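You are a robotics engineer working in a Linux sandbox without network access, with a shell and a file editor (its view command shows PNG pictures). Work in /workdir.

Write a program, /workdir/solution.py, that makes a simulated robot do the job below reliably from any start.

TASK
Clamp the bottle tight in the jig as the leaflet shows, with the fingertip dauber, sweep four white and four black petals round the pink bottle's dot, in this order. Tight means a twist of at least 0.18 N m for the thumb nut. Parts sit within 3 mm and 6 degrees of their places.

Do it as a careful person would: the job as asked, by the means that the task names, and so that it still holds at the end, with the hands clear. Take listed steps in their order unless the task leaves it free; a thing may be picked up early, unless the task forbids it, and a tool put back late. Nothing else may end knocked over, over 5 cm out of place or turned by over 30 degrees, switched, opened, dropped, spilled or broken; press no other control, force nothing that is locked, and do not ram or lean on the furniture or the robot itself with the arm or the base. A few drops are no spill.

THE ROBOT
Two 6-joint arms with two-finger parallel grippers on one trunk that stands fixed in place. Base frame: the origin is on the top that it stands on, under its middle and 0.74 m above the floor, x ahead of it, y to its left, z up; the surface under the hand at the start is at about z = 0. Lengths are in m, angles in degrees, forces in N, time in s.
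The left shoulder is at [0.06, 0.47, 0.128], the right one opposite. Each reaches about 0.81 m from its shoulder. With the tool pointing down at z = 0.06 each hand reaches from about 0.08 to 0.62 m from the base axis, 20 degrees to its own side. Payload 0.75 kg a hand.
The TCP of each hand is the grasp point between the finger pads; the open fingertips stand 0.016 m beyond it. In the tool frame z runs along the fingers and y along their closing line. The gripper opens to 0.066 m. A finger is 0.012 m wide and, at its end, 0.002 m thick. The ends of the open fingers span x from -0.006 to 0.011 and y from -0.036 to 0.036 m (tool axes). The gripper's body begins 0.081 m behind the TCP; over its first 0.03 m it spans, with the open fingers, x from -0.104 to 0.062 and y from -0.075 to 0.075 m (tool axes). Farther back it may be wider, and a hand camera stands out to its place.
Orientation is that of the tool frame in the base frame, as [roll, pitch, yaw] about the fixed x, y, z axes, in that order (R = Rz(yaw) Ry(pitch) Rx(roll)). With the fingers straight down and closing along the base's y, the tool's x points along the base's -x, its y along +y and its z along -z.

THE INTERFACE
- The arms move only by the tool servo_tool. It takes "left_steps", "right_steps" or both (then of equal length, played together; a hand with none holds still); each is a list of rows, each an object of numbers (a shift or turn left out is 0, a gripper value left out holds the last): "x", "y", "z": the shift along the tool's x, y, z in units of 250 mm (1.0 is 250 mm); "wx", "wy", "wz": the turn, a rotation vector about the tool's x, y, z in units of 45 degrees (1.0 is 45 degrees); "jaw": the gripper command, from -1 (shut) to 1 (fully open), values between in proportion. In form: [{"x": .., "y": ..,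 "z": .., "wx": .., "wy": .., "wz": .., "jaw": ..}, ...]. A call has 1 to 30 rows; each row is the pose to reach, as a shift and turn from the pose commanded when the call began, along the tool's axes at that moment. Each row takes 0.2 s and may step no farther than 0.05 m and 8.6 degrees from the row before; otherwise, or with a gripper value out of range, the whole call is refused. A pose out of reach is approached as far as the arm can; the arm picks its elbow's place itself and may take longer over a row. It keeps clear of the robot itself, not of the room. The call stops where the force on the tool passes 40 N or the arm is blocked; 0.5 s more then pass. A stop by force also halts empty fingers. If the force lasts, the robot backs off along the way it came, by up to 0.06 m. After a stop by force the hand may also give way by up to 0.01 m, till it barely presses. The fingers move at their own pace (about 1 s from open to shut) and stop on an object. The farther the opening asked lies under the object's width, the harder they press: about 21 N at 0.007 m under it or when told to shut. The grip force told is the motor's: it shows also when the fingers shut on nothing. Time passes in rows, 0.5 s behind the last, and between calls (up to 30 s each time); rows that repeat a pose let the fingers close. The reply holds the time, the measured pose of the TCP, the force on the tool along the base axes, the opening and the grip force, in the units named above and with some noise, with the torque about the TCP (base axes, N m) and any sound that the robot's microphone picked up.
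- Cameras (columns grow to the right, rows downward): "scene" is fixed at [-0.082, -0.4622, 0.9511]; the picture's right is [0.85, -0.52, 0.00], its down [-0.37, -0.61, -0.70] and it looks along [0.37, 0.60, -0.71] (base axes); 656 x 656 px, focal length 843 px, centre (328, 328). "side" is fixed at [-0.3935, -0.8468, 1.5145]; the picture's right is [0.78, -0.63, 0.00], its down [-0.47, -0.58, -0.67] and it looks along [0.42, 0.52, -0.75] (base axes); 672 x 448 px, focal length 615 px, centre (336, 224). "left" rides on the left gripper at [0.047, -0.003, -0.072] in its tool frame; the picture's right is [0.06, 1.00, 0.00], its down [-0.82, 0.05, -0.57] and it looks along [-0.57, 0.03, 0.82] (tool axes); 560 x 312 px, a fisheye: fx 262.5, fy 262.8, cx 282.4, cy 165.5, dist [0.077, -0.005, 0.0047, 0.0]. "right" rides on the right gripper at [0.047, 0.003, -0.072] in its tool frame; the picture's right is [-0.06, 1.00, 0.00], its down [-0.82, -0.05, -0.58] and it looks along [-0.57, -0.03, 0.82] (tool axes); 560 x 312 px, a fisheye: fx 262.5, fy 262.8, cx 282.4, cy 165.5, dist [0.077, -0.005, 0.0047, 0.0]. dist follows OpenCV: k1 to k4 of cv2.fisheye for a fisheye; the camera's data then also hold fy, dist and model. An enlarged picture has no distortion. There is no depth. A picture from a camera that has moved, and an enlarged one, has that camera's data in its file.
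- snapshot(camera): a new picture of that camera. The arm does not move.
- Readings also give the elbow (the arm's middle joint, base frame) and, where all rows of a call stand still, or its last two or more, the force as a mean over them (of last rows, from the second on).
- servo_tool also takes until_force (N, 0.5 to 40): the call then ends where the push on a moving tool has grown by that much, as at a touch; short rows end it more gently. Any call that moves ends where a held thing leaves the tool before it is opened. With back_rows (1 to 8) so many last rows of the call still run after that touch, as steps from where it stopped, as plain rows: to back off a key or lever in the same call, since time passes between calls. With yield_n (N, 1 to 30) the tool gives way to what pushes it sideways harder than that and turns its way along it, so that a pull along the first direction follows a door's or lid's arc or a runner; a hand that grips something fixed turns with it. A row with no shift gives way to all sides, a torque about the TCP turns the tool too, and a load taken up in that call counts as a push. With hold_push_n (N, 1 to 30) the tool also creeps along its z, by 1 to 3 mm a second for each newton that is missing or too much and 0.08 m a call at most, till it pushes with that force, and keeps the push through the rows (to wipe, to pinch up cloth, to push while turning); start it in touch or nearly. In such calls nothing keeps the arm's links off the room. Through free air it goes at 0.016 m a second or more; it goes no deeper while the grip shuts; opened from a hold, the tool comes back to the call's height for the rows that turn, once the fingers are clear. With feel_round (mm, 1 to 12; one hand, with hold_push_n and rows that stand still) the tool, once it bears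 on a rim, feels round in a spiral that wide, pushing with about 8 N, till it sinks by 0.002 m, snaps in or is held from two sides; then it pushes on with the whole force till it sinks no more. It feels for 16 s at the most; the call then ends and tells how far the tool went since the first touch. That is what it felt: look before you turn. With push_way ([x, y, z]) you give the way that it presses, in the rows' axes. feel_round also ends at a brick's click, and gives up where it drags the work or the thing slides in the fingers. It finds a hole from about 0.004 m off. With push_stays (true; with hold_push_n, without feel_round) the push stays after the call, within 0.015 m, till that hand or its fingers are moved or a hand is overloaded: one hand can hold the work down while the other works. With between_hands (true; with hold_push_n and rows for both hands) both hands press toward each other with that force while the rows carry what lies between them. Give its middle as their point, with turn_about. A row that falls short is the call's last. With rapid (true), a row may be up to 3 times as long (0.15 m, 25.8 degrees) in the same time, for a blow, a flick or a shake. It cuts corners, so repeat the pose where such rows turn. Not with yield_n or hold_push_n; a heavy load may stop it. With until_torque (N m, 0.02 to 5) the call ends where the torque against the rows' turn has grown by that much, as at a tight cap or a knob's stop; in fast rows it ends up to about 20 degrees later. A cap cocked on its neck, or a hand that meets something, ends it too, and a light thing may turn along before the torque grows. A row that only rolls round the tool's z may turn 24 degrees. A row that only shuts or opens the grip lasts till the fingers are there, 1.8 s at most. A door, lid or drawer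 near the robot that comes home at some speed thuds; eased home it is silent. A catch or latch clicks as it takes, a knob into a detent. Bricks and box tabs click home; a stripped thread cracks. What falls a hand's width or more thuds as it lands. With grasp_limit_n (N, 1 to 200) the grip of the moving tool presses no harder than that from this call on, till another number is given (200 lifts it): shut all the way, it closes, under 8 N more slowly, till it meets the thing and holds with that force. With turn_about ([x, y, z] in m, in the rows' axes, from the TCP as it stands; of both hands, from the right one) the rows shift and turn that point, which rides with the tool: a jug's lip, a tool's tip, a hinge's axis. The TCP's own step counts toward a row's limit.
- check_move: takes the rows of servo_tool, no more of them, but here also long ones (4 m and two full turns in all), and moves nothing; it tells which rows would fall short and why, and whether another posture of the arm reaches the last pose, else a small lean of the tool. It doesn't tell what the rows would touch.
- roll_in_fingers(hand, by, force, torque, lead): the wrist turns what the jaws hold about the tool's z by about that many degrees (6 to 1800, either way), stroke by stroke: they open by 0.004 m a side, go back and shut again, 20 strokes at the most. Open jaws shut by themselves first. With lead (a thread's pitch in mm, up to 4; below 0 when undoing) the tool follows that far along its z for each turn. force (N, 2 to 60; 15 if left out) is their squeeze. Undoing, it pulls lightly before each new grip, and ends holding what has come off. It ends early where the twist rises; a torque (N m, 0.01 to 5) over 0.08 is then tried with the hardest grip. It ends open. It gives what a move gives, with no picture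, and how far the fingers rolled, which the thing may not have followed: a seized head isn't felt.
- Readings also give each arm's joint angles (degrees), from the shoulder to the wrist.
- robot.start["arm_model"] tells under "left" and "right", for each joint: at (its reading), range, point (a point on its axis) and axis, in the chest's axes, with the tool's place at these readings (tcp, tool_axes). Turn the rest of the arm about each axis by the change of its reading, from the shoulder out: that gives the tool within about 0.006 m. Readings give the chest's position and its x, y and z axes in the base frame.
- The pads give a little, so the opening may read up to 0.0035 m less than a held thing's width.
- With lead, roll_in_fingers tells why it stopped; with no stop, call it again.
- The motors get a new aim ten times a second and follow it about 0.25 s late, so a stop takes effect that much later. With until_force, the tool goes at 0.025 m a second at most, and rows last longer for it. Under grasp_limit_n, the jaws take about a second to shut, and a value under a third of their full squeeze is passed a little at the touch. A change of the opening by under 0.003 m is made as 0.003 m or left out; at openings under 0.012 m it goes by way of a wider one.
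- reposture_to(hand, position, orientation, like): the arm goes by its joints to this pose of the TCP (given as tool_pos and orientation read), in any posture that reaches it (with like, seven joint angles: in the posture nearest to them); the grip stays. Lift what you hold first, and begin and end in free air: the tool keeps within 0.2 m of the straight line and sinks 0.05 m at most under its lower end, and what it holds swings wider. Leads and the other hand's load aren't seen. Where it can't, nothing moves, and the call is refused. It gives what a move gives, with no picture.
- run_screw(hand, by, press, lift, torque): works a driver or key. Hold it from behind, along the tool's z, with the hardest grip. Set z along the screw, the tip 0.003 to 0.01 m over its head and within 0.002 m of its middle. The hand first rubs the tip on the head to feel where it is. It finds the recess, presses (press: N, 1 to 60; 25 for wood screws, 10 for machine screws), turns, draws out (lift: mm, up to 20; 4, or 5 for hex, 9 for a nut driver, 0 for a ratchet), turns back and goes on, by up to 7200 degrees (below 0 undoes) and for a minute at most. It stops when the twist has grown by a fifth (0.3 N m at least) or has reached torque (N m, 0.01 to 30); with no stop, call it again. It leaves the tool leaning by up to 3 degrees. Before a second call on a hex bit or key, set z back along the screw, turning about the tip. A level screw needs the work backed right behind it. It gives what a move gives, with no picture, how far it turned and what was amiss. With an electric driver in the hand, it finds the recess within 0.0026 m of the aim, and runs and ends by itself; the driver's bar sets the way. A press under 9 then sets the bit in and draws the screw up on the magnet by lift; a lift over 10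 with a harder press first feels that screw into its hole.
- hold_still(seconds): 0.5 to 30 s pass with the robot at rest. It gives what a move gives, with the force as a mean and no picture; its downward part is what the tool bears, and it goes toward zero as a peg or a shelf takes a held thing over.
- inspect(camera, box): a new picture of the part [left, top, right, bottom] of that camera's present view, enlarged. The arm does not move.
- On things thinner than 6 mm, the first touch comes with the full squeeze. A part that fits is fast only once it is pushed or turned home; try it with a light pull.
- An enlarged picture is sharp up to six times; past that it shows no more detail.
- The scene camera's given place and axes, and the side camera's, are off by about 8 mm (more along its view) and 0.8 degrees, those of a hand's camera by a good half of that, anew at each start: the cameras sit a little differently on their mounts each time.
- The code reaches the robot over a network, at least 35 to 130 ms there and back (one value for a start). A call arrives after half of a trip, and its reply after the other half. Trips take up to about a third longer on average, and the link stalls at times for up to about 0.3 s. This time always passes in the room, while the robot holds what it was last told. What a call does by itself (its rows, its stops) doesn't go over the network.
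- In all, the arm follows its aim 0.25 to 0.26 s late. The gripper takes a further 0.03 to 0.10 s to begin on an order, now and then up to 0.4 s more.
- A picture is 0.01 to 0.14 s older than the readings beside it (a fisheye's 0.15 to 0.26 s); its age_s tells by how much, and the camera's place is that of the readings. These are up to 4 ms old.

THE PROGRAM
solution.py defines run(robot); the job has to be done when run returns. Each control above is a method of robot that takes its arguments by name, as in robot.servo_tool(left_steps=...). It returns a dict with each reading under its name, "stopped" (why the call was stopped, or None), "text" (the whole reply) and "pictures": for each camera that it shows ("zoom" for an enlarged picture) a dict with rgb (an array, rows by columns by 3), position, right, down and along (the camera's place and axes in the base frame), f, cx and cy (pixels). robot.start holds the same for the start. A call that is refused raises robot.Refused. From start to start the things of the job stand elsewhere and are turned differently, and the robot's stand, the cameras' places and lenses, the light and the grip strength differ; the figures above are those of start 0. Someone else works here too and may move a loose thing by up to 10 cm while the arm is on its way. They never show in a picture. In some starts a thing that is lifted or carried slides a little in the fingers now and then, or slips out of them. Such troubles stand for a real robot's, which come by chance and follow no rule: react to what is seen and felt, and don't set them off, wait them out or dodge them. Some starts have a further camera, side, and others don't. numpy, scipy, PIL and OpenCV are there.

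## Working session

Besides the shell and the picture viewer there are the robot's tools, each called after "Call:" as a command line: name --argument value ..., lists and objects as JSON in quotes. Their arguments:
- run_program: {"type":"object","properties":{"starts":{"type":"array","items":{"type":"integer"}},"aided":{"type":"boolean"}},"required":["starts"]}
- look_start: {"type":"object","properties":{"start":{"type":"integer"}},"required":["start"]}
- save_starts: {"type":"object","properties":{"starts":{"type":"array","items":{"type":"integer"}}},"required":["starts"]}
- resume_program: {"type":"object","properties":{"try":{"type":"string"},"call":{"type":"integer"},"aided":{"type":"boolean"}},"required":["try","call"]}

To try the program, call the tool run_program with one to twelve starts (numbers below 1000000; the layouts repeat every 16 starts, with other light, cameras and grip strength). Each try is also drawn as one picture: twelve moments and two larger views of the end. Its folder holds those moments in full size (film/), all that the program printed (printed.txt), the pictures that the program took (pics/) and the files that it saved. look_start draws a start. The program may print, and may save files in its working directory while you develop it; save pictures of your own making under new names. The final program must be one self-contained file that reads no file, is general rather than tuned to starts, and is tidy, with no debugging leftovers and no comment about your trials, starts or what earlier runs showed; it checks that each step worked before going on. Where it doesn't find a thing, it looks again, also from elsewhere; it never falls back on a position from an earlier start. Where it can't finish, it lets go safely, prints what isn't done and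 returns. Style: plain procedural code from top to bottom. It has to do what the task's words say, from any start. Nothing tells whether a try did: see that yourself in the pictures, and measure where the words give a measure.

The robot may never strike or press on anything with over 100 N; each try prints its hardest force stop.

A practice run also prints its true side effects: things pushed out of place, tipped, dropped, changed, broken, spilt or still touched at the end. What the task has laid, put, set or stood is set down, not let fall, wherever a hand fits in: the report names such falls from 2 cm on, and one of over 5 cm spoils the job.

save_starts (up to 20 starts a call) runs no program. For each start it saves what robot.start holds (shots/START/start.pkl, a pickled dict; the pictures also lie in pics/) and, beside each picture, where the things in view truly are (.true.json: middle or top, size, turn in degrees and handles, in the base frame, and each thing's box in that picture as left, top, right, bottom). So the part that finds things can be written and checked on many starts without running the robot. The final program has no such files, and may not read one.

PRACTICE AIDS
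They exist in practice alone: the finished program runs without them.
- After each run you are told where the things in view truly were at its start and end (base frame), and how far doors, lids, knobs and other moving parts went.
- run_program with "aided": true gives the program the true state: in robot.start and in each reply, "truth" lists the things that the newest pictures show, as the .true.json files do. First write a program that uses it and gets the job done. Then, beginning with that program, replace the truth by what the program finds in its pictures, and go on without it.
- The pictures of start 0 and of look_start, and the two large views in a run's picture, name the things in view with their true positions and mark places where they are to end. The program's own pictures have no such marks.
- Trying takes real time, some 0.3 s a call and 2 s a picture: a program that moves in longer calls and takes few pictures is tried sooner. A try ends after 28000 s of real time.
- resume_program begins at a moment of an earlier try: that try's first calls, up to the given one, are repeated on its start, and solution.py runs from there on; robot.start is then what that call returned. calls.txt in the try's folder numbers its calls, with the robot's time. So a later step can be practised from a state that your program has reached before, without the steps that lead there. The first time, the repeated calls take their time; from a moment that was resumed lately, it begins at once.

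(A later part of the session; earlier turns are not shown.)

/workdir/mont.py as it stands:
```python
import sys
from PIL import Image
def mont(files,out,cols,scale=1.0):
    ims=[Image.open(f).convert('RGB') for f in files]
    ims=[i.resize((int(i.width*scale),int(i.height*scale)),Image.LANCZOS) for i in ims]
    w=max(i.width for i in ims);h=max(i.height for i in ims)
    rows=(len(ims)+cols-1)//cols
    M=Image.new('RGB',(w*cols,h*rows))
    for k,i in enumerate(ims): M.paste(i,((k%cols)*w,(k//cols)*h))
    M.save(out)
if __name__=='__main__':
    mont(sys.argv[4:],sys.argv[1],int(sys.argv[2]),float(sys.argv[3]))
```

```bash
cd /workdir; cat src/c_vision.py; grep -n "BOTTLE" src/b_shapes.py; ls runs | tail -30; ls runs/053_start34 | head -30
```

```text
# ---------------------------------------------------------------- pictures and edge fitting

def prepare(picture):
    """A picture's lens data, with a smoothed copy in which edges count by their contrast."""
    view = dict(picture)
    view["image"] = cv2.GaussianBlur(np.log(picture["rgb"].astype(np.float32) + 20), (0, 0), 0.7)
    view["told"] = pose(picture["position"],
                        Rotation.from_matrix(np.c_[picture["right"], picture["down"], picture["along"]]).as_matrix())
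    view["camera"], view["open"] = view["told"], np.ones(picture["rgb"].shape[:2], np.uint8)
    return view


def project(view, points):
    """Pixels of points given in the camera's frame."""
    x, y, z = points[..., 0], points[..., 1], points[..., 2]
    if view.get("model") == "fisheye":
        r = np.maximum(np.hypot(x, y), 1e-9)
        angle = np.minimum(np.arctan2(r, z), 1.5)
        scale = angle * np.polyval(np.r_[view["dist"][::-1], 1], angle ** 2) / r
    else:
        scale = 1 / np.maximum(z, 1e-3)
    return np.stack([view["cx"] + view["f"] * x * scale, view["cy"] + view.get("fy", view["f"]) * y * scale], -1)


def rays(view, pixels):
    """Unit directions of pixels in the camera's frame."""
    xy = (np.asarray(pixels, float) - [view["cx"], view["cy"]]) / [view["f"], view.get("fy", view["f"])]
    if view.get("model") != "fisheye":
        return unit(np.concatenate([xy, np.ones_like(xy[..., :1])], -1))
    table = np.linspace(0, 1.5, 300)
    angle = np.interp(np.linalg.norm(xy, axis=-1, keepdims=True),
                      table * np.polyval(np.r_[view["dist"][::-1], 1], table ** 2), table)
    return np.concatenate([unit(xy) * np.sin(angle), np.cos(angle)], -1)


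def on_level(view, camera, pixels, z):
    """Where the rays through these pixels meet the level plane at height z."""
    ways = rays(view, pixels) @ camera[:3, :3].T
    return camera[:3, 3] + ways * (z - camera[2, 3]) / np.minimum(ways[..., 2:], -1e-3)


def in_frame(view, pixels, margin=3):
    rows, columns = view["rgb"].shape[:2]
    return ((pixels >= margin) & (pixels <= [columns - 1 - margin, rows - 1 - margin])).all(-1)


def sample(image, pixels):
    flat = pixels.reshape(len(pixels), -1, 2).astype(np.float32)
    values = cv2.remap(image, flat, None, cv2.INTER_LINEAR, borderMode=cv2.BORDER_REPLICATE)
    return values.reshape(pixels.shape[:-1] + image.shape[2:])


def hidden(eye, points, things):
    """Which points lie behind a solid of these things, seen from the eye."""
    covered = np.zeros(len(points), bool)
    for thing in things:
        back = inv(thing["pose"])
        start, ends = carry(back, eye), carry(back, points)
        for body in thing["shape"]["solids"]:
            planes = body["planes"]
            gap = planes[:, :3] @ start + planes[:, 3]
            rate = (ends - start) @ planes[:, :3].T
            crossing = -gap / np.where(np.abs(rate) < 1e-12, 1e-12, rate)
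            enter = np.where(rate < 0, crossing, 0).max(1)
            leave = np.where(rate >= 0, crossing, 1).min(1)
            covered |= enter < leave
    return covered


def outline(thing, eye):
    """Points and directions, in the thing's frame, of its edges and of its round parts' contours."""
    eye = carry(inv(thing["pose"]), eye)
    rows = [thing["shape"]["edges"]]
    for origin, axis, s, r, slope in thing["shape"]["lathes"]:
        along = (eye - origin) @ axis
        across = eye - origin - along * axis
        toward, aside = unit(across), np.cross(axis, unit(across))
        cosine = (r + slope * (along - s)) / max(np.linalg.norm(across), 1e-6)
        seen = np.abs(cosine) < 0.95
        for side in (1, -1):
            out = np.outer(cosine[seen], toward) + side * np.outer(np.sqrt(1 - cosine[seen] ** 2), aside)
            points = origin + np.outer(s[seen], axis) + r[seen, None] * out
            rows.append(np.c_[points, unit(np.cross(out - np.outer(slope[seen], axis), eye - points))])
    return np.concatenate(rows)


def traces(view, relative, edges):
    """Pixels and unit normals of edge points; relative is their thing's pose in the camera's frame."""
    points = carry(relative, edges[:, :3])
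    pixels = project(view, points)
    along = project(view, points + 1e-4 * edges[:, 3:] @ relative[:3, :3].T) - pixels
    return pixels, unit(along[:, ::-1] * [1, -1])


def visible_edges(view, camera, thing, blockers):
    edges = outline(thing, camera[:3, 3])
    points = carry(thing["pose"], edges[:, :3])
    sight = unit(points - camera[:3, 3])
    keep = in_frame(view, project(view, carry(inv(camera), points))) & (sight @ camera[:3, 2] > 0.3)
    keep &= np.abs((sight * (edges[:, 3:] @ thing["pose"][:3, :3].T)).sum(1)) < 0.995
    edges, points = edges[keep], points[keep]
    return edges[~hidden(camera[:3, 3], points, [thing] + [b for b in blockers if b is not thing])]


def tinted(colours, tint):
    """How surely, from 0 to 1, these logarithmic colours are of a tint."""
    return np.clip(0.5 + (colours @ np.float32(tint[0]) - tint[1]) / 0.12, 0, 1)


def nearest_steps(view, pixels, normals, reach, tint=None):
    """For each point, the distance along its normal to the likeliest colour step, and its strength.

    With a tint, steps that have it on one side are preferred.
    """
    offsets = np.arange(-reach - 1.5, reach + 1.6, 0.5)
    tangents = normals[:, ::-1] * [1, -1]
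    lines = pixels[:, None] + offsets[:, None] * normals[:, None]
    profile = sum(sample(view["image"], lines + k * tangents[:, None]) for k in (-2, -1, 0, 1, 2)) / 5
    slope = np.linalg.norm(profile[:, 4:] - profile[:, :-4], axis=-1)
    middle, before, after = slope[:, 1:-1], slope[:, :-2], slope[:, 2:]
    places = offsets[3:-3] + 0.25 * (after - before) / np.maximum(2 * middle - before - after, 1e-6)
    peaks = (middle >= before) & (middle > after)
    merit = np.where(peaks, np.sqrt(np.minimum(middle, 0.8)) * np.exp(-0.5 * (offsets[3:-3] / (0.8 * reach)) ** 2), 0)
    if tint:
        own = tinted(profile, tint)
        merit *= 0.25 + 0.75 * np.maximum(own[:, :-6], own[:, 6:])
    best = merit.argmax(1)[:, None]
    strength = np.take_along_axis(np.where(peaks, middle, 0), best, 1)[:, 0]
    return np.where(strength > 0, np.take_along_axis(places, best, 1)[:, 0], 0), strength


def edge_rates(view, relative, edges, normals):
    """How far the edge points move along their normals as their thing shifts and turns in its own frame."""
    points = carry(relative, edges[:, :3])
    base = project(view, points)
    push = np.stack([((project(view, points + 1e-5 * axis) - base) * normals).sum(1) / 1e-5
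                     for axis in relative[:3, :3].T], 1)
    return np.c_[push, np.cross(edges[:, :3], push)]


def transfer(T):
    """Carries a small shift and turn from the frame at T to the frame that T is given in."""
    A = np.zeros((6, 6))
    A[:3, :3] = A[3:, 3:] = T[:3, :3]
    A[:3, 3:] = np.cross(T[:3, 3], T[:3, :3].T).T
    return A


def fit(views, camera, things, blockers=(), doubt=None, reaches=(8, 5, 3, 2, 2)):
    """Moves the camera and the things until the things' edges lie on the pictures' colour steps.

    The views share one camera. doubt is the covariance of its pose (None: it is fixed); a thing's
    "doubt" tells how far it may be from its "guess". Each thing gets a new "pose", its "match"
    (the share of its edges that were found) and their "count". Returns the camera's pose.
    """
    first, size = camera, 6 * (len(things) + 1)
    finest = min(view["f"] for view in views)
    for reach in reaches:
        found = []
        for view in views:
            span = min(reach * (view["f"] / finest if reach > 2 else 1), 30)
            for k, thing in enumerate(things):
                edges = visible_edges(view, camera, thing, list(things) + list(blockers))
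                if len(edges):
                    pixels, normals = traces(view, inv(camera) @ thing["pose"], edges)
                    offsets, strength = nearest_steps(view, pixels, normals, span, thing["shape"]["tint"])
                    crowding = np.minimum(1, view["f"] / 400) if len(views) > 1 else 1
                    found.append((view, k, edges, normals, pixels + offsets[:, None] * normals,
                                  crowding * np.clip((strength - 0.04) / 0.15, 0, 1), span))
        for _ in range(3):
            H, g = np.zeros((size, size)), np.zeros(size)
            H[:6, :6] = np.linalg.inv(np.eye(6) * 1e-14 + (0 if doubt is None else doubt))
            g[:6] = -H[:6, :6] @ to_vector(inv(first) @ camera)
            for k, thing in enumerate(things):
                own = slice(6 * k + 6, 6 * k + 12)
                H[own, own] = np.linalg.inv(np.eye(6) * 1e-14 + thing["doubt"])
                g[own] = -H[own, own] @ to_vector(inv(thing["guess"]) @ thing["pose"])
                thing["count"], thing["hits"] = 0, 0
            for view, k, edges, normals, targets, trust, span in found:
                relative = inv(camera) @ things[k]["pose"]
                miss = ((targets - project(view, carry(relative, edges[:, :3]))) * normals).sum(1)
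                scale = max(0.35 * span, 0.7)
                weight = trust / (1 + (miss / scale) ** 2) ** 2 / (2 * scale) ** 2
                J = np.zeros((len(edges), size))
                J[:, 6 * k + 6:6 * k + 12] = edge_rates(view, relative, edges, normals)
                J[:, :6] = -J[:, 6 * k + 6:6 * k + 12] @ transfer(inv(relative))
                H += J.T @ (J * weight[:, None])
                g += J.T @ (weight * miss)
                things[k]["count"] += len(edges)
                things[k]["hits"] += ((trust > 0.1) & (np.abs(miss) < 1.2 + 0.0008 * view["f"])).sum()
            step = np.linalg.solve(H, g)
            camera = camera @ from_vector(step[:6])
            for k, thing in enumerate(things):
                thing["pose"] = thing["pose"] @ from_vector(step[6 * k + 6:6 * k + 12])
    for thing in things:
        thing["match"] = thing["hits"] / max(thing["count"], 1)
    views[0]["doubt"] = np.linalg.inv(H)[:6, :6]
    return camera


def edge_maps(view, slack):
    """For eight edge directions, how strong an edge of that direction lies within slack pixels."""
    dx, dy = (cv2.Sobel(view["image"], cv2.CV_32F, *order) / 4 for order in ((1, 0), (0, 1)))
    total = np.sqrt((dx ** 2 + dy ** 2).sum(-1)) + 1e-6
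    disc = cv2.getStructuringElement(cv2.MORPH_ELLIPSE, (2 * slack + 1, 2 * slack + 1))
    maps = []
    for angle in np.arange(8) * np.pi / 8:
        part = np.linalg.norm(dx * np.cos(angle) + dy * np.sin(angle), axis=-1) / total
        strength = (np.clip((total - 0.06) / 0.25, 0, 1) * part ** 10).astype(np.float32)
        maps.append(cv2.GaussianBlur(cv2.dilate(strength, disc), (0, 0), 0.5 * slack + 0.3))
    return np.stack(maps)


def agreement(view, maps, relatives, edges):
    """Mean edge strength under a thing's edges, for many poses of it in the camera's frame."""
    points = np.einsum("kij,nj->kni", relatives[:, :3, :3], edges[:, :3]) + relatives[:, None, :3, 3]
    pixels = project(view, points)
    along = project(view, points + 1e-3 * np.einsum("kij,nj->kni", relatives[:, :3, :3], edges[:, 3:])) - pixels
    bins = np.round(np.arctan2(-along[..., 0], along[..., 1]) * 8 / np.pi).astype(int) % 8
    inside = in_frame(view, pixels, 1)
    u, v = np.round(np.where(inside[..., None], pixels, 0)).astype(int).transpose(2, 0, 1)
    return np.where(inside, maps[bins, v, u], 0.15).mean(1)


def scatter(T, covariance, count, rng):
    """Poses drawn at random round T, with this covariance in T's own frame."""
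    steps = rng.multivariate_normal(np.zeros(6), covariance, count, method="eigh")
    moves = np.tile(np.eye(4), (count, 1, 1))
    moves[:, :3, :3], moves[:, :3, 3] = Rotation.from_rotvec(steps[:, 3:]).as_matrix(), steps[:, :3]
    return T @ moves


def climb(first, covariance, merit, count):
    """The pose of the highest merit round a first one, by ever narrower random tries; merit gets them and a slack."""
    rng, seeds = np.random.default_rng(0), first[None]
    for slack, narrowing in ((5, 1.1), (3, 0.35), (2, 0.15), (1, 0.06)):
        tries = np.concatenate([seeds] + [scatter(T, covariance * narrowing ** 2, count // len(seeds), rng)
                                          for T in seeds])
        seeds = tries[np.argsort(-merit(tries, slack))[:12]]
    return seeds[0]


def search(view, camera, thing, blockers, covariance, count=2500):
    """The pose of a thing that suits the picture's edges best, within a covariance round its pose."""
    edges = visible_edges(view, camera, thing, blockers)
    if len(edges) < 10:
        return thing["pose"]
    edges, precision = edges[::1 + len(edges) // 160], np.linalg.inv(covariance + np.eye(6) * 1e-10)

    def merit(tries, slack):
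        away = inv(thing["pose"]) @ tries
        away = np.c_[away[:, :3, 3], Rotation.from_matrix(away[:, :3, :3]).as_rotvec()]
        return agreement(view, edge_maps(view, slack), inv(camera) @ tries, edges) - 0.002 * ((away @ precision) * away).sum(1)

    return climb(thing["pose"], covariance, merit, count)


def placed(shape, T, mm=0.0, degrees=0.0, pivot=np.eye(4)):
    """A thing of this shape, believed to be at T within so many millimetres and degrees, in the axes of its pivot."""
    A = transfer(pivot)
    return {"shape": shape, "pose": T, "guess": T, "doubt": A @ np.diag(spread(np.array(mm), np.array(degrees)) ** 2) @ A.T}


def locate(view, camera, guesses, blockers):
    """Searches a picture for a thing within ever wider doubts, until it is plainly found.

    Each guess is the thing with one such doubt. Returns the one whose fit explains the most edges.
    """
    best, most = guesses[0], 0
    for thing in guesses:
        wide = np.trace(thing["doubt"][3:, 3:]) > (9 * DEG) ** 2 or np.trace(thing["doubt"][:3, :3]) > (15 * MM) ** 2
        thing["pose"] = search(view, camera, thing, blockers, thing["doubt"], 4000 if wide else 1000)
        fit([view], camera, [thing], blockers, reaches=(4, 3, 2, 2))
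        if thing["count"] <= 20:
            thing["match"] = 0.0
        elif 2 * thing["hits"] - thing["count"] > 1.1 * most:
            best, most = thing, 2 * thing["hits"] - thing["count"]
        if len(guesses) > 1 and guesses[0]["match"] <= 0.87: debug("      located %.2f of %d" % (thing["match"], thing["count"]))  # debug
        if best["match"] > 0.87:
            break
    return best
90:BOTTLE_PROFILE = ((-145, 22), (-142, 28), (-137, 31.3), (-130, 33.4), (-120, 35.1), (-100, 35.8), (-15, 35.8),
140:    pieces = [turned((0, 0, 0), (-1, 0, 0), BOTTLE_PROFILE[a:b], -0.8) for a, b in ((0, 10), (9, 12), (11, 17))]
142:    return shape(ends, pieces, [lathe((0, 0, 0), (-1, 0, 0), BOTTLE_PROFILE[:-1])], PINK)
202:BOTTLE = kind("bottle", bottle_shape(), ((-0.4, 9), (-0.13, 0.1), (-9, -0.29)), height=40)
047_start1
047_start2
047_start3
047_start4
047_start5
047_start6
047_start9
048_start27
049_start27
050_start27
051_start23
052_start0
052_start10
052_start13
052_start3
052_start5
052_start7
053_start28
053_start29
053_start30
053_start31
053_start32
053_start33
053_start34
053_start35
053_start36
053_start37
053_start38
053_start39
054_start0
calls.txt
film
film.png
k001_part.jpg
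k002_part.jpg
k003_load.jpg
k004_load.jpg
k005_load.jpg
k006_both.jpg
k007_load.jpg
k008_both.jpg
k009_load.jpg
k010_both.jpg
k011_part.jpg
k012_part.jpg
k013_part.jpg
k014_load.jpg
k015_load.jpg
k016_load.jpg
k017_load.jpg
k018_both.jpg
k019_load.jpg
k020_both.jpg
k021_load.jpg
k022_both.jpg
k023_part.jpg
k024_part.jpg
k025_part.jpg
k026_load.jpg
k027_load.jpg
```

```bash
cd /workdir; sed -n 85,150p src/b_shapes.py; grep -n "def fit_bottle" -B48 -A45 src/h_handle.py; ls runs/053_start34 | grep -v "^k"; grep "=====" runs/053_start34/log.txt; ls /workdir/pics /workdir/start0/pics
```

```text
# A tint is a set of weights for the logarithms of red, green and blue, and the least sum that counts.
TEAL, RED = ((-1, 0.5, 0.5), 0.08), ((1, -1, 0), 0.42)
YELLOW, PINK = ((0.3, 0.7, -1), 0.58), ((0.3, -1, 0.7), 0.0)
STUDS = ((36, 90), (-36, 90))
SLOTS = ((-105, 81), (-15, 81), (-154, 51), (154, 51))
BOTTLE_PROFILE = ((-145, 22), (-142, 28), (-137, 31.3), (-130, 33.4), (-120, 35.1), (-100, 35.8), (-15, 35.8),
                  (-5, 35.4), (5, 33.6), (15, 30.1), (25, 26.3), (35, 23.3), (45, 21.5), (70, 19.3), (100, 16.4),
                  (117, 13.8), (145, 13.3))


def jig_shape():
    edges = [rectangle(0, 110, 350, PLATE, 4), rectangle(0, 110, 350, 0, 8)]
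    edges += [rectangle(y, length, 13, PLATE) for y, length in SLOTS] + [ring(x, y, STUD_TOP, 3, 12) for x, y in STUDS]
    studs = [turned((x, y, 0), (0, 0, 1), ((PLATE, 4), (STUD_TOP - 1, 4))) for x, y in STUDS]
    return shape(edges, [block((-55, 55), (-175, 175), (0, PLATE))] + studs,
                 [lathe((x, y, 0), (0, 0, 1), ((PLATE + 4, 4), (STUD_TOP - 2, 4))) for x, y in STUDS])


def saddle_shape():
    profile = [(-40, 0), (40, 0), (40, 45.5), (30, 45.5), (0, 15.5), (-30, 45.5), (-40, 45.5)]
    halves = [slab([(-side, 0), (40 * side, 0), (40 * side, 45.5), (30 * side, 45.5), (-side, 14.5)], 12)
              for side in (1, -1)]
    return shape(plate_edges(profile, 11.8), halves, tint=TEAL)


def stop_shape():
    arc = [(14 + 11 * np.cos(a), 67 + 11 * np.sin(a)) for a in np.linspace(0, np.pi / 2, 4)]
    profile = [(-25, 0), (25, 0)] + arc + [(-x, z) for x, z in arc[::-1]]
    corners = [lathe((x, 0, 67), (0, 1, 0), ((-5.5, 11), (5.5, 11)), 0.7) for x in (14, -14)]
    return shape(plate_edges(profile, 11.8, smooth=range(2, 10)), [slab(profile, 12)], corners, RED)


def rest_shape():
    profile = [(-48, 0), (48, 0), (48, 74), (20, 74), (20, 35.7), (-20, 35.7), (-20, 74), (-48, 74)]
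    posts = [block((20 * side, 48 * side), (-10, 10), (0, 74)) for side in (1, -1)]
    return shape(plate_edges(profile, 19.8) + [ring(x, 0, 74, 4.8, 16) for x, _ in STUDS],
                 posts + [block((-22, 22), (-10, 10), (0, 35.7))])


def bar_shape():
    profile = [(-48, 0), (48, 0), (48, 14), (-48, 14)]
    return shape(plate_edges(profile, 19.8) + [ring(x, 0, 14, 4.8, 16) for x, _ in STUDS], [slab(profile, 20)],
                 tint=YELLOW)


def nut_shape():
    """A black disc on a brass boss."""
    disc, boss = ((5.5, 13.7), (16, 13.7), (17, 13.3)), ((0, 7.2), (5.5, 7.2))
    rings = ((17, 13.3, 36), (17, 4.2, 16), (5.5, 13.7, 36), (0, 7.2, 20), (0, 4.2, 16))
    return shape([ring(0, 0, *each) for each in rings], [turned((0, 0, 0), (0, 0, 1), profile) for profile in (disc, boss)],
                 [lathe((0, 0, 0), (0, 0, 1), profile[:2], 1.0) for profile in (disc, boss)])


def bottle_shape():
    """The bottle lies with its middle at the origin and its neck toward -x."""
    pieces = [turned((0, 0, 0), (-1, 0, 0), BOTTLE_PROFILE[a:b], -0.8) for a, b in ((0, 10), (9, 12), (11, 17))]
    ends = [ring(0, 0, -s, r, 24)[:, [2, 0, 1, 5, 3, 4]] for s, r in ((-145, 22), (144, 12))]
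    return shape(ends, pieces, [lathe((0, 0, 0), (-1, 0, 0), BOTTLE_PROFILE[:-1])], PINK)


def rack_shape():
    slots = ((-75, 83), (-25, 53), (25, 83), (75, 53))
    return shape([rectangle(0, 100, 200, 14, 3)] + [rectangle(y, length, 15, 14) for y, length in slots],
                 [block((-50, 50), (-100, 100), (0, 14))])


435-        arm["grip"] = inv(grip)
436-    debug("down", show(off_place(arm, laid(jig, 0))), arm["opening"], arm["force"])
437-    push_down(arm, 3, 5)
438-    debug("pushed", show(off_place(arm, laid(jig, 0))), arm["opening"])
439-    let_go(arm, 15)
440-    bottle["pose"] = laid(jig, 0)
441-
442-
443-def sight_laid_bottle(arm, room, bottle):
444-    """Looks across the jig at the bottle, which may also lie aslant. Returns how far it is from its place."""
445-    place = laid(room["jig"], 0)
446-    travel(arm, room, aimed(arm, carry(place, [-0.1, 0, 0]), 0.2, heading(room["jig"]["pose"]) + 180, 10))
447-    view = snapshot(arm)
448-    sight_jig(arm, room, view)
449-    bottle["pose"] = place
450-    if not sight_part(arm, room, bottle, view, 5, 0.5, 0.3, 0.7, askew=True):
451-        forget(room, bottle)
452-        raise Failed("the bottle is not seen in the jig")
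453-    return to_vector(inv(place) @ bottle["pose"])
454-
455-
456-def centre_bottle(arm, room, bottle):
457-    """Slides the bottle along its saddles until it lies midway between the end stops."""
458-    place, grip, beyond = laid(room["jig"], 0), grip_pose(-50, 0, -8, CORNER), {True: REBOUND, False: 0.0}
459-    pulled = None
460-    for _ in range(6):
461-        off = sight_laid_bottle(arm, room, bottle)
462-        debug("bottle off", show(off), beyond);truth(arm["robot"], "pink")
463-        if abs(off[0]) < 1.6 * MM and is_seated(off) and abs(off[4]) < 2 * DEG:
464-            return
465-        if pulled is not None:
466-            beyond[pulled] = np.clip(beyond[pulled] + 0.7 * (off[0] if pulled else -off[0]), -MM, 6 * MM)
467-        pulled = bool(off[0] > 0)
468-        set_opening(arm, 58, 2)
469-        travel(arm, room, bottle["pose"] @ grip @ shift(z=-0.055))
470-        sight_jig(arm, room, snapshot(arm))
471-        glide(arm, bottle["pose"] @ grip, 8)
472-        pinch_neck(arm, bottle, grip)
473-        goal = place @ shift(-beyond[True] if pulled else beyond[False]) @ inv(arm["grip"]) @ CORNER
474-        held = hand_pose(arm) @ CORNER
475-        settle(arm, pose(np.r_[goal[:2, 3], held[2, 3]], held[:3, :3]), (0.7, 2, 3), 3, tries=8, point=CORNER)
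476-        if held[2, 3] - goal[2, 3] > 3 * MM:
477-            push_down(arm, 3, 12)
478-        debug("slid", show(off_place(arm, place)), arm["force"])
479-        let_go(arm, 15)
480-    raise Failed("the bottle does not lie midway between the end stops")
481-
482-
483:def fit_bottle(arm, room):
484-    """Lays the bottle into the saddles and the neck rest, unless it lies there already, and centres it."""
485-    bottle = loose(room, BOTTLE)[0]
486-    if not arm["load"] and not covers(room["jig"], bottle["pose"][:3, 3], 0):
487-        take_bottle(arm, room, bottle)
488-    if arm["load"]:
489-        lay_bottle(arm, room)
490-    centre_bottle(arm, room, bottle)
491-    bottle["fitted"] = True
calls.txt
film
film.png
log.txt
pics
printed.txt
records.pkl
solution.py
state_01.pkl
state_02.pkl
state_03.pkl
state_04.pkl
state_05.pkl
state_06.pkl
state_07.pkl
state_08.pkl
state_09.pkl
state_10.pkl
state_11.pkl
state_12.pkl
state_13.pkl
state_14.pkl
state_15.pkl
state_16.pkl
state_17.pkl
state_18.pkl
state_19.pkl
state_20.pkl
state_21.pkl
state_22.pkl
state_23.pkl
state_24.pkl
state_25.pkl
state_26.pkl
state_27.pkl
state_28.pkl
state_29.pkl
state_30.pkl
state_31.pkl
trace.txt
===== 1 calibrate_on_jig attempt 0 call 1 t 0.0
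===== 2 look_round  attempt 0 call 26 t 61.1
===== 3 go_home attempt 0 call 36 t 78.5
===== 4 calibrate_on_jig attempt 0 call 37 t 83.5
===== 5 look_round  attempt 0 call 62 t 144.6
===== 6 find_loose    attempt 0 call 82 t 174.4
===== 7 fit_part saddle (0, -105, 6.0) 12 attempt 0 call 82 t 174.4
===== 8 fit_part saddle (0, -15, 6.0) 12 attempt 0 call 144 t 266.4
===== 9 fit_part end stop (0, -154, 6.0) 12 attempt 0 call 197 t 317.0
===== 10 fit_part end stop (0, 154, 6.0) 12 attempt 0 call 234 t 365.7
===== 11 fit_part neck rest (0, 90, 18.0) 105 attempt 0 call 276 t 417.1
===== 12 fit_bottle attempt 0 call 390 t 517.2
===== 13 fit_part clamp bar (0, 90, 92) 31 attempt 0 call 455 t 629.0
===== 14 fit_part thumb nut (-36, 90, 113) 10 attempt 0 call 523 t 703.0
===== 15 fasten  attempt 0 call 583 t 763.6
===== 16 fit_part thumb nut (36, 90, 113) 10 attempt 0 call 673 t 883.6
===== 17 fasten  attempt 0 call 719 t 935.1
===== 18 fasten  attempt 0 call 807 t 1058.4
===== 19 go_home attempt 0 call 825 t 1080.5
===== 20 find_tools attempt 0 call 826 t 1083.2
===== 21 paint_petal white 15.8 -5 95 1.25 attempt 0 call 836 t 1095.6
===== 22 paint_petal white 15.8 185 85 1.25 attempt 0 call 904 t 1175.5
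===== 23 paint_petal white 15.8 5 -95 1.25 attempt 0 call 950 t 1225.7
===== 24 paint_petal white 15.8 175 275 1.25 attempt 0 call 1000 t 1280.0
===== 25 paint_petal black 13.3 -50 50 1.25 attempt 0 call 1046 t 1330.5
===== 26 paint_petal black 13.3 -50 50 1.6 attempt 0 call 1099 t 1384.6
===== 27 paint_petal black 13.3 130 230 1.25 attempt 0 call 1148 t 1436.2
===== 28 paint_petal black 13.3 140 40 1.25 attempt 0 call 1198 t 1488.6
===== 29 paint_petal black 13.3 220 320 1.25 attempt 0 call 1242 t 1536.7
===== 30 put_dauber_back attempt 0 call 1286 t 1585.7
===== 31 go_home attempt 0 call 1334 t 1628.8
===== END call 1335 t 1634.0
/workdir/pics:

/workdir/start0/pics:
000_left.json
000_left.png
000_right.json
000_right.png
000_scene.json
000_scene.png
000_side.json
000_side.png
```

```bash
cd /workdir; cat src/d_arm.py src/e_plan.py
```

```text
# ---------------------------------------------------------------- the arms

JOINTS = [0, 1, 3, 4, 5, 6]            # the third of the seven readings belongs to no joint
DOWN = pose(R=np.diag([-1.0, 1.0, -1.0]))
FULL_OPENING, EMPTY = 66.0, 6.0        # millimetres; fingers that shut further than EMPTY hold nothing
WRIST_REACH = 0.597                    # from the shoulder, with the elbow still a little bent
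TIPS = shift(3.9 * MM, 0, 15.5 * MM)   # the point between the fingertips, in the tool's frame
# What is unknown about an arm: six joint offsets (degrees), the sag of shoulder, elbow and
# wrist (degrees per N m), and the place of its foot beside the jig (mm).
ERROR_SPREAD = np.r_[2.0, 2.0, 2.0, 3.0, 3.0, 3.0, 0.2, 0.4, 1.0, 1.0, 20.0, 20.0, 1.0]


class Failed(Exception):
    """A step of the job could not be done."""


def new_arm(robot, side):
    first = robot.start
    arm = {"robot": robot, "side": side, "model": first["arm_model"][side], "errors": np.zeros(len(ERROR_SPREAD)),
           "error_doubt": np.diag(ERROR_SPREAD ** 2), "sightings": [], "fix": np.zeros(6), "load": None,
           "chest": pose(first["chest position"], np.array(first["chest axes"]).T)}
    note(arm, first)
    arm["mount"] = inv(arm["read"]) @ prepare(first["pictures"][side])["told"]
    arm["home"] = arm["angles"]
    arm["foot"] = carry(arm["chest"], arm["model"]["point"][0]) * [1, 1, 0]
    return arm


def note(arm, reply):
    side = arm["side"]
    arm["reply"] = reply
    arm["read"] = pose(reply[side + "_tool_pos"],
                       Rotation.from_euler("xyz", reply[side + "_orientation"], degrees=True).as_matrix())
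    arm["angles"] = np.array(reply[side + "_joint angles"])[JOINTS]
    arm["opening"] = reply[side + "_opening"] / MM
    arm["force"] = np.array(reply.get(side + "_mean force", reply[side + "_force"]))
    return reply


def forward(arm, angles):
    """Tool poses, joint axes and points on them, for rows of six joint angles."""
    model, angles = arm["model"], np.atleast_2d(angles)
    T = np.tile(arm["chest"], (len(angles), 1, 1))
    axes, points = [], []
    for column, k in enumerate(JOINTS):
        axis, point = unit(np.array(model["axis"][k])), np.array(model["point"][k])
        axes.append(T[:, :3, :3] @ axis)
        points.append(T[:, :3, :3] @ point + T[:, :3, 3])
        step = np.tile(np.eye(4), (len(angles), 1, 1))
        step[:, :3, :3] = Rotation.from_rotvec(np.outer(angles[:, column] - model["at"][k], axis) * DEG).as_matrix()
        step[:, :3, 3] = point - step[:, :3, :3] @ point
        T = T @ step
    tool = pose(model["tcp"], Rotation.from_matrix(np.array(model["tool_axes"]).T).as_matrix())
    return T @ tool, np.stack(axes, 1), np.stack(points, 1)


def warp(arm, angles, errors):
    """Transforms from the tool's pose as read to its true pose, for rows of joint angles."""
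    tools, axes, points = forward(arm, angles)
    hand = tools[:, :3, :3] @ [-0.015, 0, -0.11] + tools[:, :3, 3]
    masses = ((0.8, (points[:, 1] + points[:, 2]) / 2, 1), (0.9, (points[:, 2] + points[:, 4]) / 2, 2), (0.75, hand, 4))
    bent = np.atleast_2d(angles) + errors[:6]
    for joint, sag in zip((1, 2, 3, 4), errors[6:10]):
        for mass, middle, last in masses:
            if joint <= last:
                bent[:, joint] += sag * (np.cross(middle - points[:, joint], [0, 0, -9.8 * mass]) * axes[:, joint]).sum(1)
    return pose(errors[10:] * MM) @ forward(arm, bent)[0] @ np.linalg.inv(tools)


def true_pose(arm, angles):
    return warp(arm, angles, arm["errors"])[0] @ forward(arm, angles)[0][0]


def hand_pose(arm):
    """Where the tool truly is: the reading, corrected by the calibration and by the last look."""
    T = warp(arm, arm["angles"], arm["errors"])[0] @ arm["read"]
    return pose(T[:3, 3] + arm["fix"][:3], Rotation.from_rotvec(arm["fix"][3:]).as_matrix() @ T[:3, :3])


def correct(arm, true):
    """Takes over a true pose of the tool that was seen in a picture."""
    T = warp(arm, arm["angles"], arm["errors"])[0] @ arm["read"]
    arm["fix"] = np.r_[true[:3, 3] - T[:3, 3], to_vector(true @ inv(T))[3:]]


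def pose_doubt(arm):
    """Covariance of the tool's true pose, in its own frame."""
    base = warp(arm, arm["angles"], arm["errors"])[0] @ arm["read"]
    rates = np.stack([to_vector(inv(base) @ warp(arm, arm["angles"], arm["errors"] + 0.01 * step)[0] @ arm["read"])
                      for step in np.eye(len(ERROR_SPREAD))], 1) / 0.01
    return rates @ arm["error_doubt"] @ rates.T + np.diag(spread(1.0, 0.3) ** 2)


def calibrate(arm):
    """Fits the arm's errors to all the tool poses that were seen against the jig."""
    angles, reads, trues, weights = (np.array(column) for column in zip(*arm["sightings"]))

    def misses(errors):
        gaps = np.linalg.inv(trues) @ warp(arm, angles, errors) @ reads
        gaps = np.c_[gaps[:, :3, 3], Rotation.from_matrix(gaps[:, :3, :3]).as_rotvec()]
        return np.r_[np.einsum("kij,kj->ki", weights, gaps).ravel(), errors / ERROR_SPREAD]

    result = least_squares(misses, arm["errors"], loss="soft_l1", f_scale=2.0)
    arm["errors"], arm["error_doubt"] = result.x, np.linalg.inv(result.jac.T @ result.jac)


def joint_rates(arm, angles):
    """How the tool shifts and turns, in the base's axes, for each degree of each joint."""
    tools, axes, points = forward(arm, angles)
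    return np.r_[np.cross(axes[0], tools[0, :3, 3] - points[0]).T, axes[0].T] * DEG


def overreach(arm, angles):
    """For rows of joint angles, how far they are beyond a safe range (degrees) or reach (mm); below zero within both."""
    low, high = np.array(arm["model"]["range"])[JOINTS].T
    points = forward(arm, angles)[2]
    beyond = np.maximum(low + 3 - angles, angles - high + 3).max(-1)
    return np.maximum(beyond, (np.linalg.norm(points[:, 4] - points[:, 1], axis=1) - WRIST_REACH) / MM)


def angles_for(arm, target):
    """Joint angles that put the tool at a true pose with the elbow up, or None if it is out of reach."""
    bearing = np.arctan2(*(target[:3, 3] - 0.19 * target[:3, 2] - arm["foot"])[1::-1]) / DEG
    angles = np.array([arm["model"]["axis"][0][2] * bearing, 10.0, 100.0, 0.0, 70.0, 0.0])
    tools, axes, _ = forward(arm, angles)
    angles[5] = wrap(heading(inv(tools[0]) @ target) * np.sign(axes[0, 5] @ tools[0, :3, 2]))
    for _ in range(20):
        tool = true_pose(arm, angles)
        gap = np.r_[target[:3, 3] - tool[:3, 3], to_vector(target @ inv(tool))[3:]]
        if np.abs(gap).max() < 1e-4:
            angles[5] = wrap(angles[5])
            return angles if overreach(arm, angles)[0] < 0 else None
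        rates = joint_rates(arm, angles)
        step = np.linalg.solve(rates.T @ rates + 1e-9 * np.eye(6), rates.T @ gap)
        angles = angles + step * min(1, 25 / np.abs(step).max())
    return None


def row(step, jaw=None):
    values = dict(zip(("x", "y", "z", "wx", "wy", "wz"), map(float, np.r_[step[:3] / 0.25, step[3:] / DEG / 45])))
    return values if jaw is None else {**values, "jaw": jaw}


def play(arm, rows, **options):
    """Plays rows. Unless options ask for a stop, a stop means that the hand has met or lost something."""
    try:
        reply = note(arm, arm["robot"].servo_tool(**{arm["side"] + "_steps": rows}, **options))
    except arm["robot"].Refused as refusal:
        raise Failed("a move of the %s arm was refused: %s" % (arm["side"], refusal))
    if reply["stopped"] and not options:
        raise Failed("the %s arm %s" % (arm["side"], reply["stopped"].split(";")[0]))
    return reply


def follow(arm, path, rest=1, **options):
    """Plays tool poses, given relative to the present one, in as few calls as they need."""
    path, origin = list(path) + [path[-1]] * rest, np.eye(4)
    for first in range(0, len(path), 30):
        reply = play(arm, [row(to_vector(inv(origin) @ T)) for T in path[first:first + 30]], **options)
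        origin = path[first:first + 30][-1]
        if reply["stopped"]:
            break
    return reply


def eased(step, pace=20.0, spin=6.0):
    """Shares of a step, row by row, that start and end gently: pace mm and spin degrees a row at most."""
    count = int(np.ceil(1.3 * max(np.linalg.norm(step[:3]) / MM / pace, np.linalg.norm(step[3:]) / DEG / spin, 0.1)))
    s = np.arange(1, count + 1) / count
    return s - 0.3 * np.sin(2 * np.pi * s) / (2 * np.pi)


def glide(arm, target, pace=20.0, rest=1, **options):
    """A straight move to a true pose near by."""
    step = to_vector(inv(hand_pose(arm)) @ target)
    return follow(arm, [from_vector(step * s) for s in eased(step, pace)], rest, **options)


def settle(arm, target, mm=(1.0, 1.0, 2.0), degrees=0.7, tries=12, point=np.eye(4)):
    """Nudges a point that rides with the tool to a true pose; the joints stick, so it takes many small steps."""
    for count in range(tries + 1):
        now = hand_pose(arm) @ point
        gap = np.r_[target[:3, 3] - now[:3, 3], to_vector(target @ inv(now))[3:]]
        if (np.abs(to_vector(inv(target) @ now)) <= spread(np.array(mm), np.array(degrees))).all():
            return True
        if count < tries:
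            gap *= np.r_[0.55, 0.55, 0.8, 0.5, 0.5, 0.5] if count else 0.8
            aim = pose(now[:3, 3] + gap[:3], Rotation.from_rotvec(gap[3:]).as_matrix() @ now[:3, :3])
            glide(arm, aim @ inv(point), rest=0)
    return False


def set_opening(arm, millimetres, rows=1, **options):
    jaw = float(np.clip(2 * millimetres / FULL_OPENING - 1, -1, 1))
    return play(arm, [{"jaw": jaw}] * rows, **options)


# ---------------------------------------------------------------- keeping clear

ROOMY = 0.02      # the distance from everything that long moves keep


def finger_solids(opening, grow):
    sections = (((8.9, -1), (0, 2), 15.5), ((20, -21), (5, 26), -39), ((26, -28), (6, 34), -52), ((20, -28), (8, 34), -80))
    return [solid([(x, side * (opening / 2 + y), z) for xs, ys, z in piece for x in xs for y in ys], grow)
            for side in (1, -1) for piece in (sections[:2], sections[1:])]


@cache
def hand_skin(opening):
    """Points on the fingers, the rail, the camera, the mount opposite it and the wrist, in the tool's frame."""
    body = (((-28, 26), (-75, 75), (-115, -81)), ((35, 62), (-12, 12), (-88, -64)),
            ((-104, -55), (-23, 23), (-140, -98)), ((-32, 32), (-35, 35), (-230, -115)))
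    return np.concatenate([skin(finger_solids(opening, 0), 6), skin([block(*ranges) for ranges in body], 13)])


def distance_to(things, clouds):
    """For each cloud of points, its least distance from the things' solids; below zero where it reaches into one."""
    least = np.full(len(clouds), ROOMY + 0.025)
    points, owners = clouds.reshape(-1, 3), np.repeat(np.arange(len(clouds)), clouds.shape[1])
    low, high = points.min(0), points.max(0)
    for thing in things:
        for body in thing["shape"]["solids"]:
            corners = carry(thing["pose"], body["corners"])
            start, end = corners.min(0) - least.max(), corners.max(0) + least.max()
            if (start < high).all() and (end > low).all():
                near = ((points > start) & (points < end)).all(1)
                gaps = carry(inv(thing["pose"]), points[near]) @ body["planes"][:, :3].T + body["planes"][:, 3]
                np.minimum.at(least, owners[near], gaps.max(1))
    return least


def obstacles(arm, room, *spared):
    """All that stands on the table, but for the held part and the spared ones."""
    parts = [part for part in room["parts"] if not any(part is other for other in (arm["load"], *spared))]
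    return [room["jig"]] + room["racks"] + parts


def off_foot(points):
    """How far points, given from the arm's foot, are from the space that the robot keeps free round that foot."""
    radius, height = np.hypot(points[..., 0], points[..., 1]), points[..., 2]
    return np.minimum(np.maximum(radius - 0.106, height - 0.076), np.maximum(radius - 0.068, height - 0.17)).min(-1)


def clearance(arm, room, angles, things, opening, cargo=None):
    """For rows of joint angles, how far the hand, points that it carries and the arm's links are from everything."""
    tools, axes, points = forward(arm, angles)
    true = warp(arm, angles, arm["errors"]) @ tools
    own = hand_skin(round(opening))
    hand = (own if cargo is None else np.concatenate([own, cargo])) @ true[:, :3, :3].transpose(0, 2, 1) + true[:, None, :3, 3]
    own = own @ tools[:, :3, :3].transpose(0, 2, 1) + tools[:, None, :3, 3]
    shoulder, elbow, wrist = points[:, 1], points[:, 2], points[:, 4]
    knee = shoulder + Rotation.from_rotvec(-11.3 * DEG * axes[:, 1]).apply(elbow - shoulder)
    links = np.concatenate([np.linspace(shoulder, knee, 16, axis=1), np.linspace(elbow, wrist, 12, axis=1)], 1)
    upper_arm = np.linalg.norm(own[:, ::5, None] - links[:, None, :12:2], axis=-1).min((1, 2)) - 0.05
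    foot_error = arm["errors"][10:] * MM
    return np.min([distance_to(things + room["walls"], hand), distance_to(room["walls"], links + foot_error) - 0.022,
                   hand[..., 2].min(1) + 0.007, upper_arm, off_foot(own - arm["foot"]),
                   off_foot(hand - arm["foot"] - foot_error) + 0.008], 0)


def cargo_of(arm):
    return carry(arm["grip"], arm["load"]["kind"]["skin"]) if arm["load"] else None


def swing(arm, goal, pace=28.0):
    """A move in which all joints turn evenly to the goal's angles."""
    fine = forward(arm, np.linspace(arm["angles"], goal, 21))[0]
    length, twist = (20 * max(np.linalg.norm(to_vector(inv(a) @ b)[part]) for a, b in zip(fine, fine[1:]))
                     for part in (slice(3), slice(3, 6)))
    shares = eased(np.r_[length, 0, 0, twist, 0, 0], pace if length > 0.08 else pace / 3, 8.0)
    arm["fix"] = np.zeros(6)
    follow(arm, inv(fine[0]) @ forward(arm, arm["angles"] + np.outer(shares, goal - arm["angles"]))[0])


def stations(a, b):
    """Joint angles at short intervals on an even move."""
    return np.linspace(a, b, int(np.abs(b - a)[:5].max() / 1.5 + abs(b - a)[5] / 8) + 3)


def way_out(arm, start, hub, measure):
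    """Joint angles on the roomiest short way from start to the hub, found step by step on a lattice."""
    moves = np.array([move for move in product((-1, 0, 1), (-1, 0, 1), (0, 1)) if any(move)])
    least = min(measure(start)[0] - 0.0015, 0.003)
    hub = np.r_[hub[:5], start[5]]
    queue, visited = [(0.0, 0.0, (0, 0, 0), [tuple(start)])], set()
    while queue and len(visited) < 500:
        _, cost, cell, way = heappop(queue)
        if cell not in visited:
            visited.add(cell)
            here = np.array(way[-1])
            if measure(here)[0] > ROOMY and measure(stations(here, hub)).min() > ROOMY:
                return np.array(way + [hub])
            steps = np.linalg.solve(joint_rates(arm, here), np.c_[moves * 0.012, 0 * moves].T).T * [1, 1, 1, 1, 1, 0]
            steps *= np.minimum(1, 10 / np.abs(steps).max(1, keepdims=True))
            gaps = np.minimum(measure(here + steps / 2), measure(here + steps))
            costs = cost + np.linalg.norm(moves, axis=1) * (1 + 4 * (1 - gaps / ROOMY).clip(0) ** 2)
            remaining = np.linalg.norm(forward(arm, here + steps)[0][:, :3, 3] - forward(arm, hub)[0][0, :3, 3], axis=1)
            for k in np.flatnonzero((gaps > least) & (overreach(arm, here + steps) < max(overreach(arm, here)[0], 0))):
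                heappush(queue, (costs[k] + 2 * remaining[k] / 0.012, costs[k], tuple(cell + moves[k]),
                                 way + [tuple(here + steps[k])]))
    raise Failed("the %s arm finds no clear way" % arm["side"])


def find_way(arm, room, goal):
    """Joint angles to pass on a clear way to the goal: by a hub in free air, with all short cuts that are as safe."""
    things, cargo = obstacles(arm, room), cargo_of(arm)

    def measure(angles):
        return clearance(arm, room, angles, things, arm["opening"], cargo)

    if measure(stations(arm["angles"], goal)).min() > ROOMY:
        return [goal]
    inward = unit(room["jig"]["pose"][:3, 3] - arm["foot"])
    hub = angles_for(arm, pose(arm["foot"] + 0.33 * inward + [0, 0, 0.25]) @ DOWN)
    way = np.concatenate([way_out(arm, arm["angles"], hub, measure), way_out(arm, goal, hub, measure)[::-1]])
    gaps, passed = measure(way).clip(None, ROOMY), [0]
    while passed[-1] < len(way) - 1:
        for k in range(len(way) - 1, passed[-1], -1):
            cut = stations(way[passed[-1]], way[k])
            nearest = np.linalg.norm(cut[:, None, :3] - way[passed[-1]:k + 1, :3], axis=-1).argmin(1)
            if k == passed[-1] + 1 or (measure(cut) > gaps[passed[-1] + nearest] - 0.002).all():
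                passed.append(k)
                break
    debug("way with", len(passed) - 2, "vias; gaps", gaps[passed] / MM)
    return way[passed[1:]]


def travel(arm, room, target, pace=28.0):
    """Goes to a true pose on a clear way."""
    goal = angles_for(arm, target)
    if goal is None:
        raise Failed("a pose is out of the %s arm's reach" % arm["side"])
    for angles in find_way(arm, room, goal):
        swing(arm, angles, pace)


def go_home(arm, room):
    for angles in find_way(arm, room, arm["home"]):
        swing(arm, angles)
```

```bash
cd /workdir; ls runs/054_start0/pics runs/054_start0; cat /tmp/t5.py; cat /tmp/t14.py; cat dev.py
```

```text
runs/054_start0:
calls.txt
film
film.png
pics
printed.txt
solution.py
z_325.png
z_400.png
z_440.png

runs/054_start0/pics:
000_left.json
000_left.png
000_right.json
000_right.png
000_scene.json
000_scene.png
000_side.json
000_side.png
001_zoom.json
001_zoom.png
002_zoom.json
002_zoom.png
003_zoom.json
003_zoom.png
import sys
exec(open('/workdir/dev.py').read())
ims=[]
for d in sys.argv[1:]:
    R=[r for r in pickle.load(open(d+'/records.pkl','rb')) if r['name']=='w']
    if not R: continue
    r=R[-1];v=r['view'];cam=r['tool']@r['mount'];dot=r['dot']
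    a,b=np.meshgrid(np.arange(-28,28,.2)*MM,np.arange(-28,28,.2)*MM)
    px=project(v,carry(inv(cam),round_dot(dot,-b,-a)))
    im=sample(v['rgb'],px);im[~in_frame(v,px,0)]=0;im=im.copy()
    for q in(10,19): cv2.circle(im,(140,140),q*5,(0,255,0),1,cv2.LINE_AA)
    cv2.putText(im,d.split('/')[-1],(4,14),0,0.45,(0,0,255),1)
    ims.append(im)
tile(ims,'/tmp/m.png',5)
import sys
exec(open('/workdir/dev.py').read())
from scipy.ndimage import gaussian_filter1d as gf
for d in sys.argv[1:]:
    R=[r for r in pickle.load(open(d+'/records.pkl','rb')) if r['name'] in 'wd']
    dot=R[-1]['dot'];out=[]
    for r in R:
        v=r['view'];cam=r['tool']@r['mount']
        s=np.arange(-10,12,.1)
        a,b=np.meshgrid(np.arange(-3,3,.3)*MM,s*MM)
        im=sample(v['rgb'].astype(np.float32),project(v,carry(inv(cam),round_dot(dot,b,a)))).mean(-1).mean(1)
        # V fit
        best=min((np.linalg.lstsq(np.c_[s*0+1,(s-c).clip(0),(c-s).clip(0)][abs(s-c)<7],im[abs(s-c)<7],rcond=None)[1][0],c) for c in np.arange(-3,5,.1))
        out.append(best[1])
    print(d[-7:],np.array(out).round(1))
import glob
for f in sorted(glob.glob('/workdir/src/[a-y]_*.py')): exec(compile(open(f).read(),f,'exec'))
exec(open('/workdir/dev_hooks.py').read())
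from PIL import Image
def readpose(r,h): return pose(r[h+'_tool_pos'],Rotation.from_euler('xyz',r[h+'_orientation'],degrees=True).as_matrix())
def tile(ims,out,cols):
    h=max(i.shape[0] for i in ims);w=max(i.shape[1] for i in ims)
    M=np.zeros((h*((len(ims)+cols-1)//cols),w*cols,3),np.uint8)
    for k,i in enumerate(ims): M[(k//cols)*h:(k//cols)*h+i.shape[0],(k%cols)*w:(k%cols)*w+i.shape[1]]=i
    Image.fromarray(M).save(out)
class Fake:
    def __init__(s,n): s.start=pickle.load(open(f'/workdir/shots/{n}/start.pkl','rb'))
    def snapshot(s,camera): return s.start
```

```bash
cd /workdir; python3 /tmp/t5.py runs/053_start{28,29,30,31,32,33,34,35,36,37,38,39}; cp /tmp/m.png /tmp/roses.png; python3 mont.py /tmp/m.png 3 1 runs/054_start0/z_325.png runs/054_start0/z_400.png runs/054_start0/z_440.png; python3 /tmp/t14.py runs/053_start{28,29,30,31,32,33,34,35,36,37,38,39}
```

```text
start28 [ 0.2 -0.1  0.2 -0.1  0.1  0.6 -0.1  0.3  0.5  0.8  1.1  1.   0.2  1.   0.9  1.5  1.3  1.6  1.8]
start29 [ 0.3  0.3 -0.2 -0.3  0.2  0.1 -0.3 -0.5  0.6  0.4  0.  -0.4  0.7  0.8  0.7  0.3  0.7]
start30 [0.1 0.1 0.4 0.3 2.7 3.  0.4 0.3 2.6 2.7 1.2 0.9 2.4 2.1 2.7 2.7 3.2 3.2 3.2]
start31 [0.4 0.2 0.8 0.6 1.  0.9 0.6 0.8 0.2 0.5 0.8 1.1 0.8 0.7 1.3 1.6 1.6 1.7 1.9]
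start32 [0.4 0.5 0.  0.1 0.5 0.4 0.7 0.8 0.5 0.7 0.9 0.8 0.7 0.3 0.9 0.8 1.3 1.4 1.6]
start33 [0.5 0.5 0.8 0.5 1.2 0.9 1.1 0.8 1.2 1.  1.  1.1 1.8 1.3 1.6 1.6 1.6]
start34 [ 0.4  0.2  1.1  1.6  3.1  3.3  1.4  1.5  3.1  3.1  2.4  2.8  2.5  3.   3.3  3.2 -3.  -3.  -3. ]
start35 [ 0.2  0.6  0.   0.4  0.6  0.5 -0.2  0.5  0.5  0.7  0.3 -0.1  1.   0.9  1.5  1.4  1.4]
start36 [0.4 0.2 0.4 0.5 2.4 2.2 1.7 1.8 1.8 1.6 2.  2.  2.  2.1 2.1 2.  2.2 2.6 2.8 2.9 2.9]
start37 [0.1 0.1 0.8 0.6 1.5 1.4 0.6 1.  0.8 0.6 1.5 1.2 0.9 0.9 1.2 1.4 2.  2.1 2.6]
start38 [ 0.3  0.5  0.8  0.2  0.7  0.9 -0.3 -0.2  1.2  1.1  0.9  0.6  1.2  1.7  1.5  1.3  1.8]
start39 [ 0.2 -0.5  0.8  0.8  2.8  2.9  2.9  2.9  2.5  2.1  2.3  2.5  2.4  3.   3.   2.7 -3. ]
```

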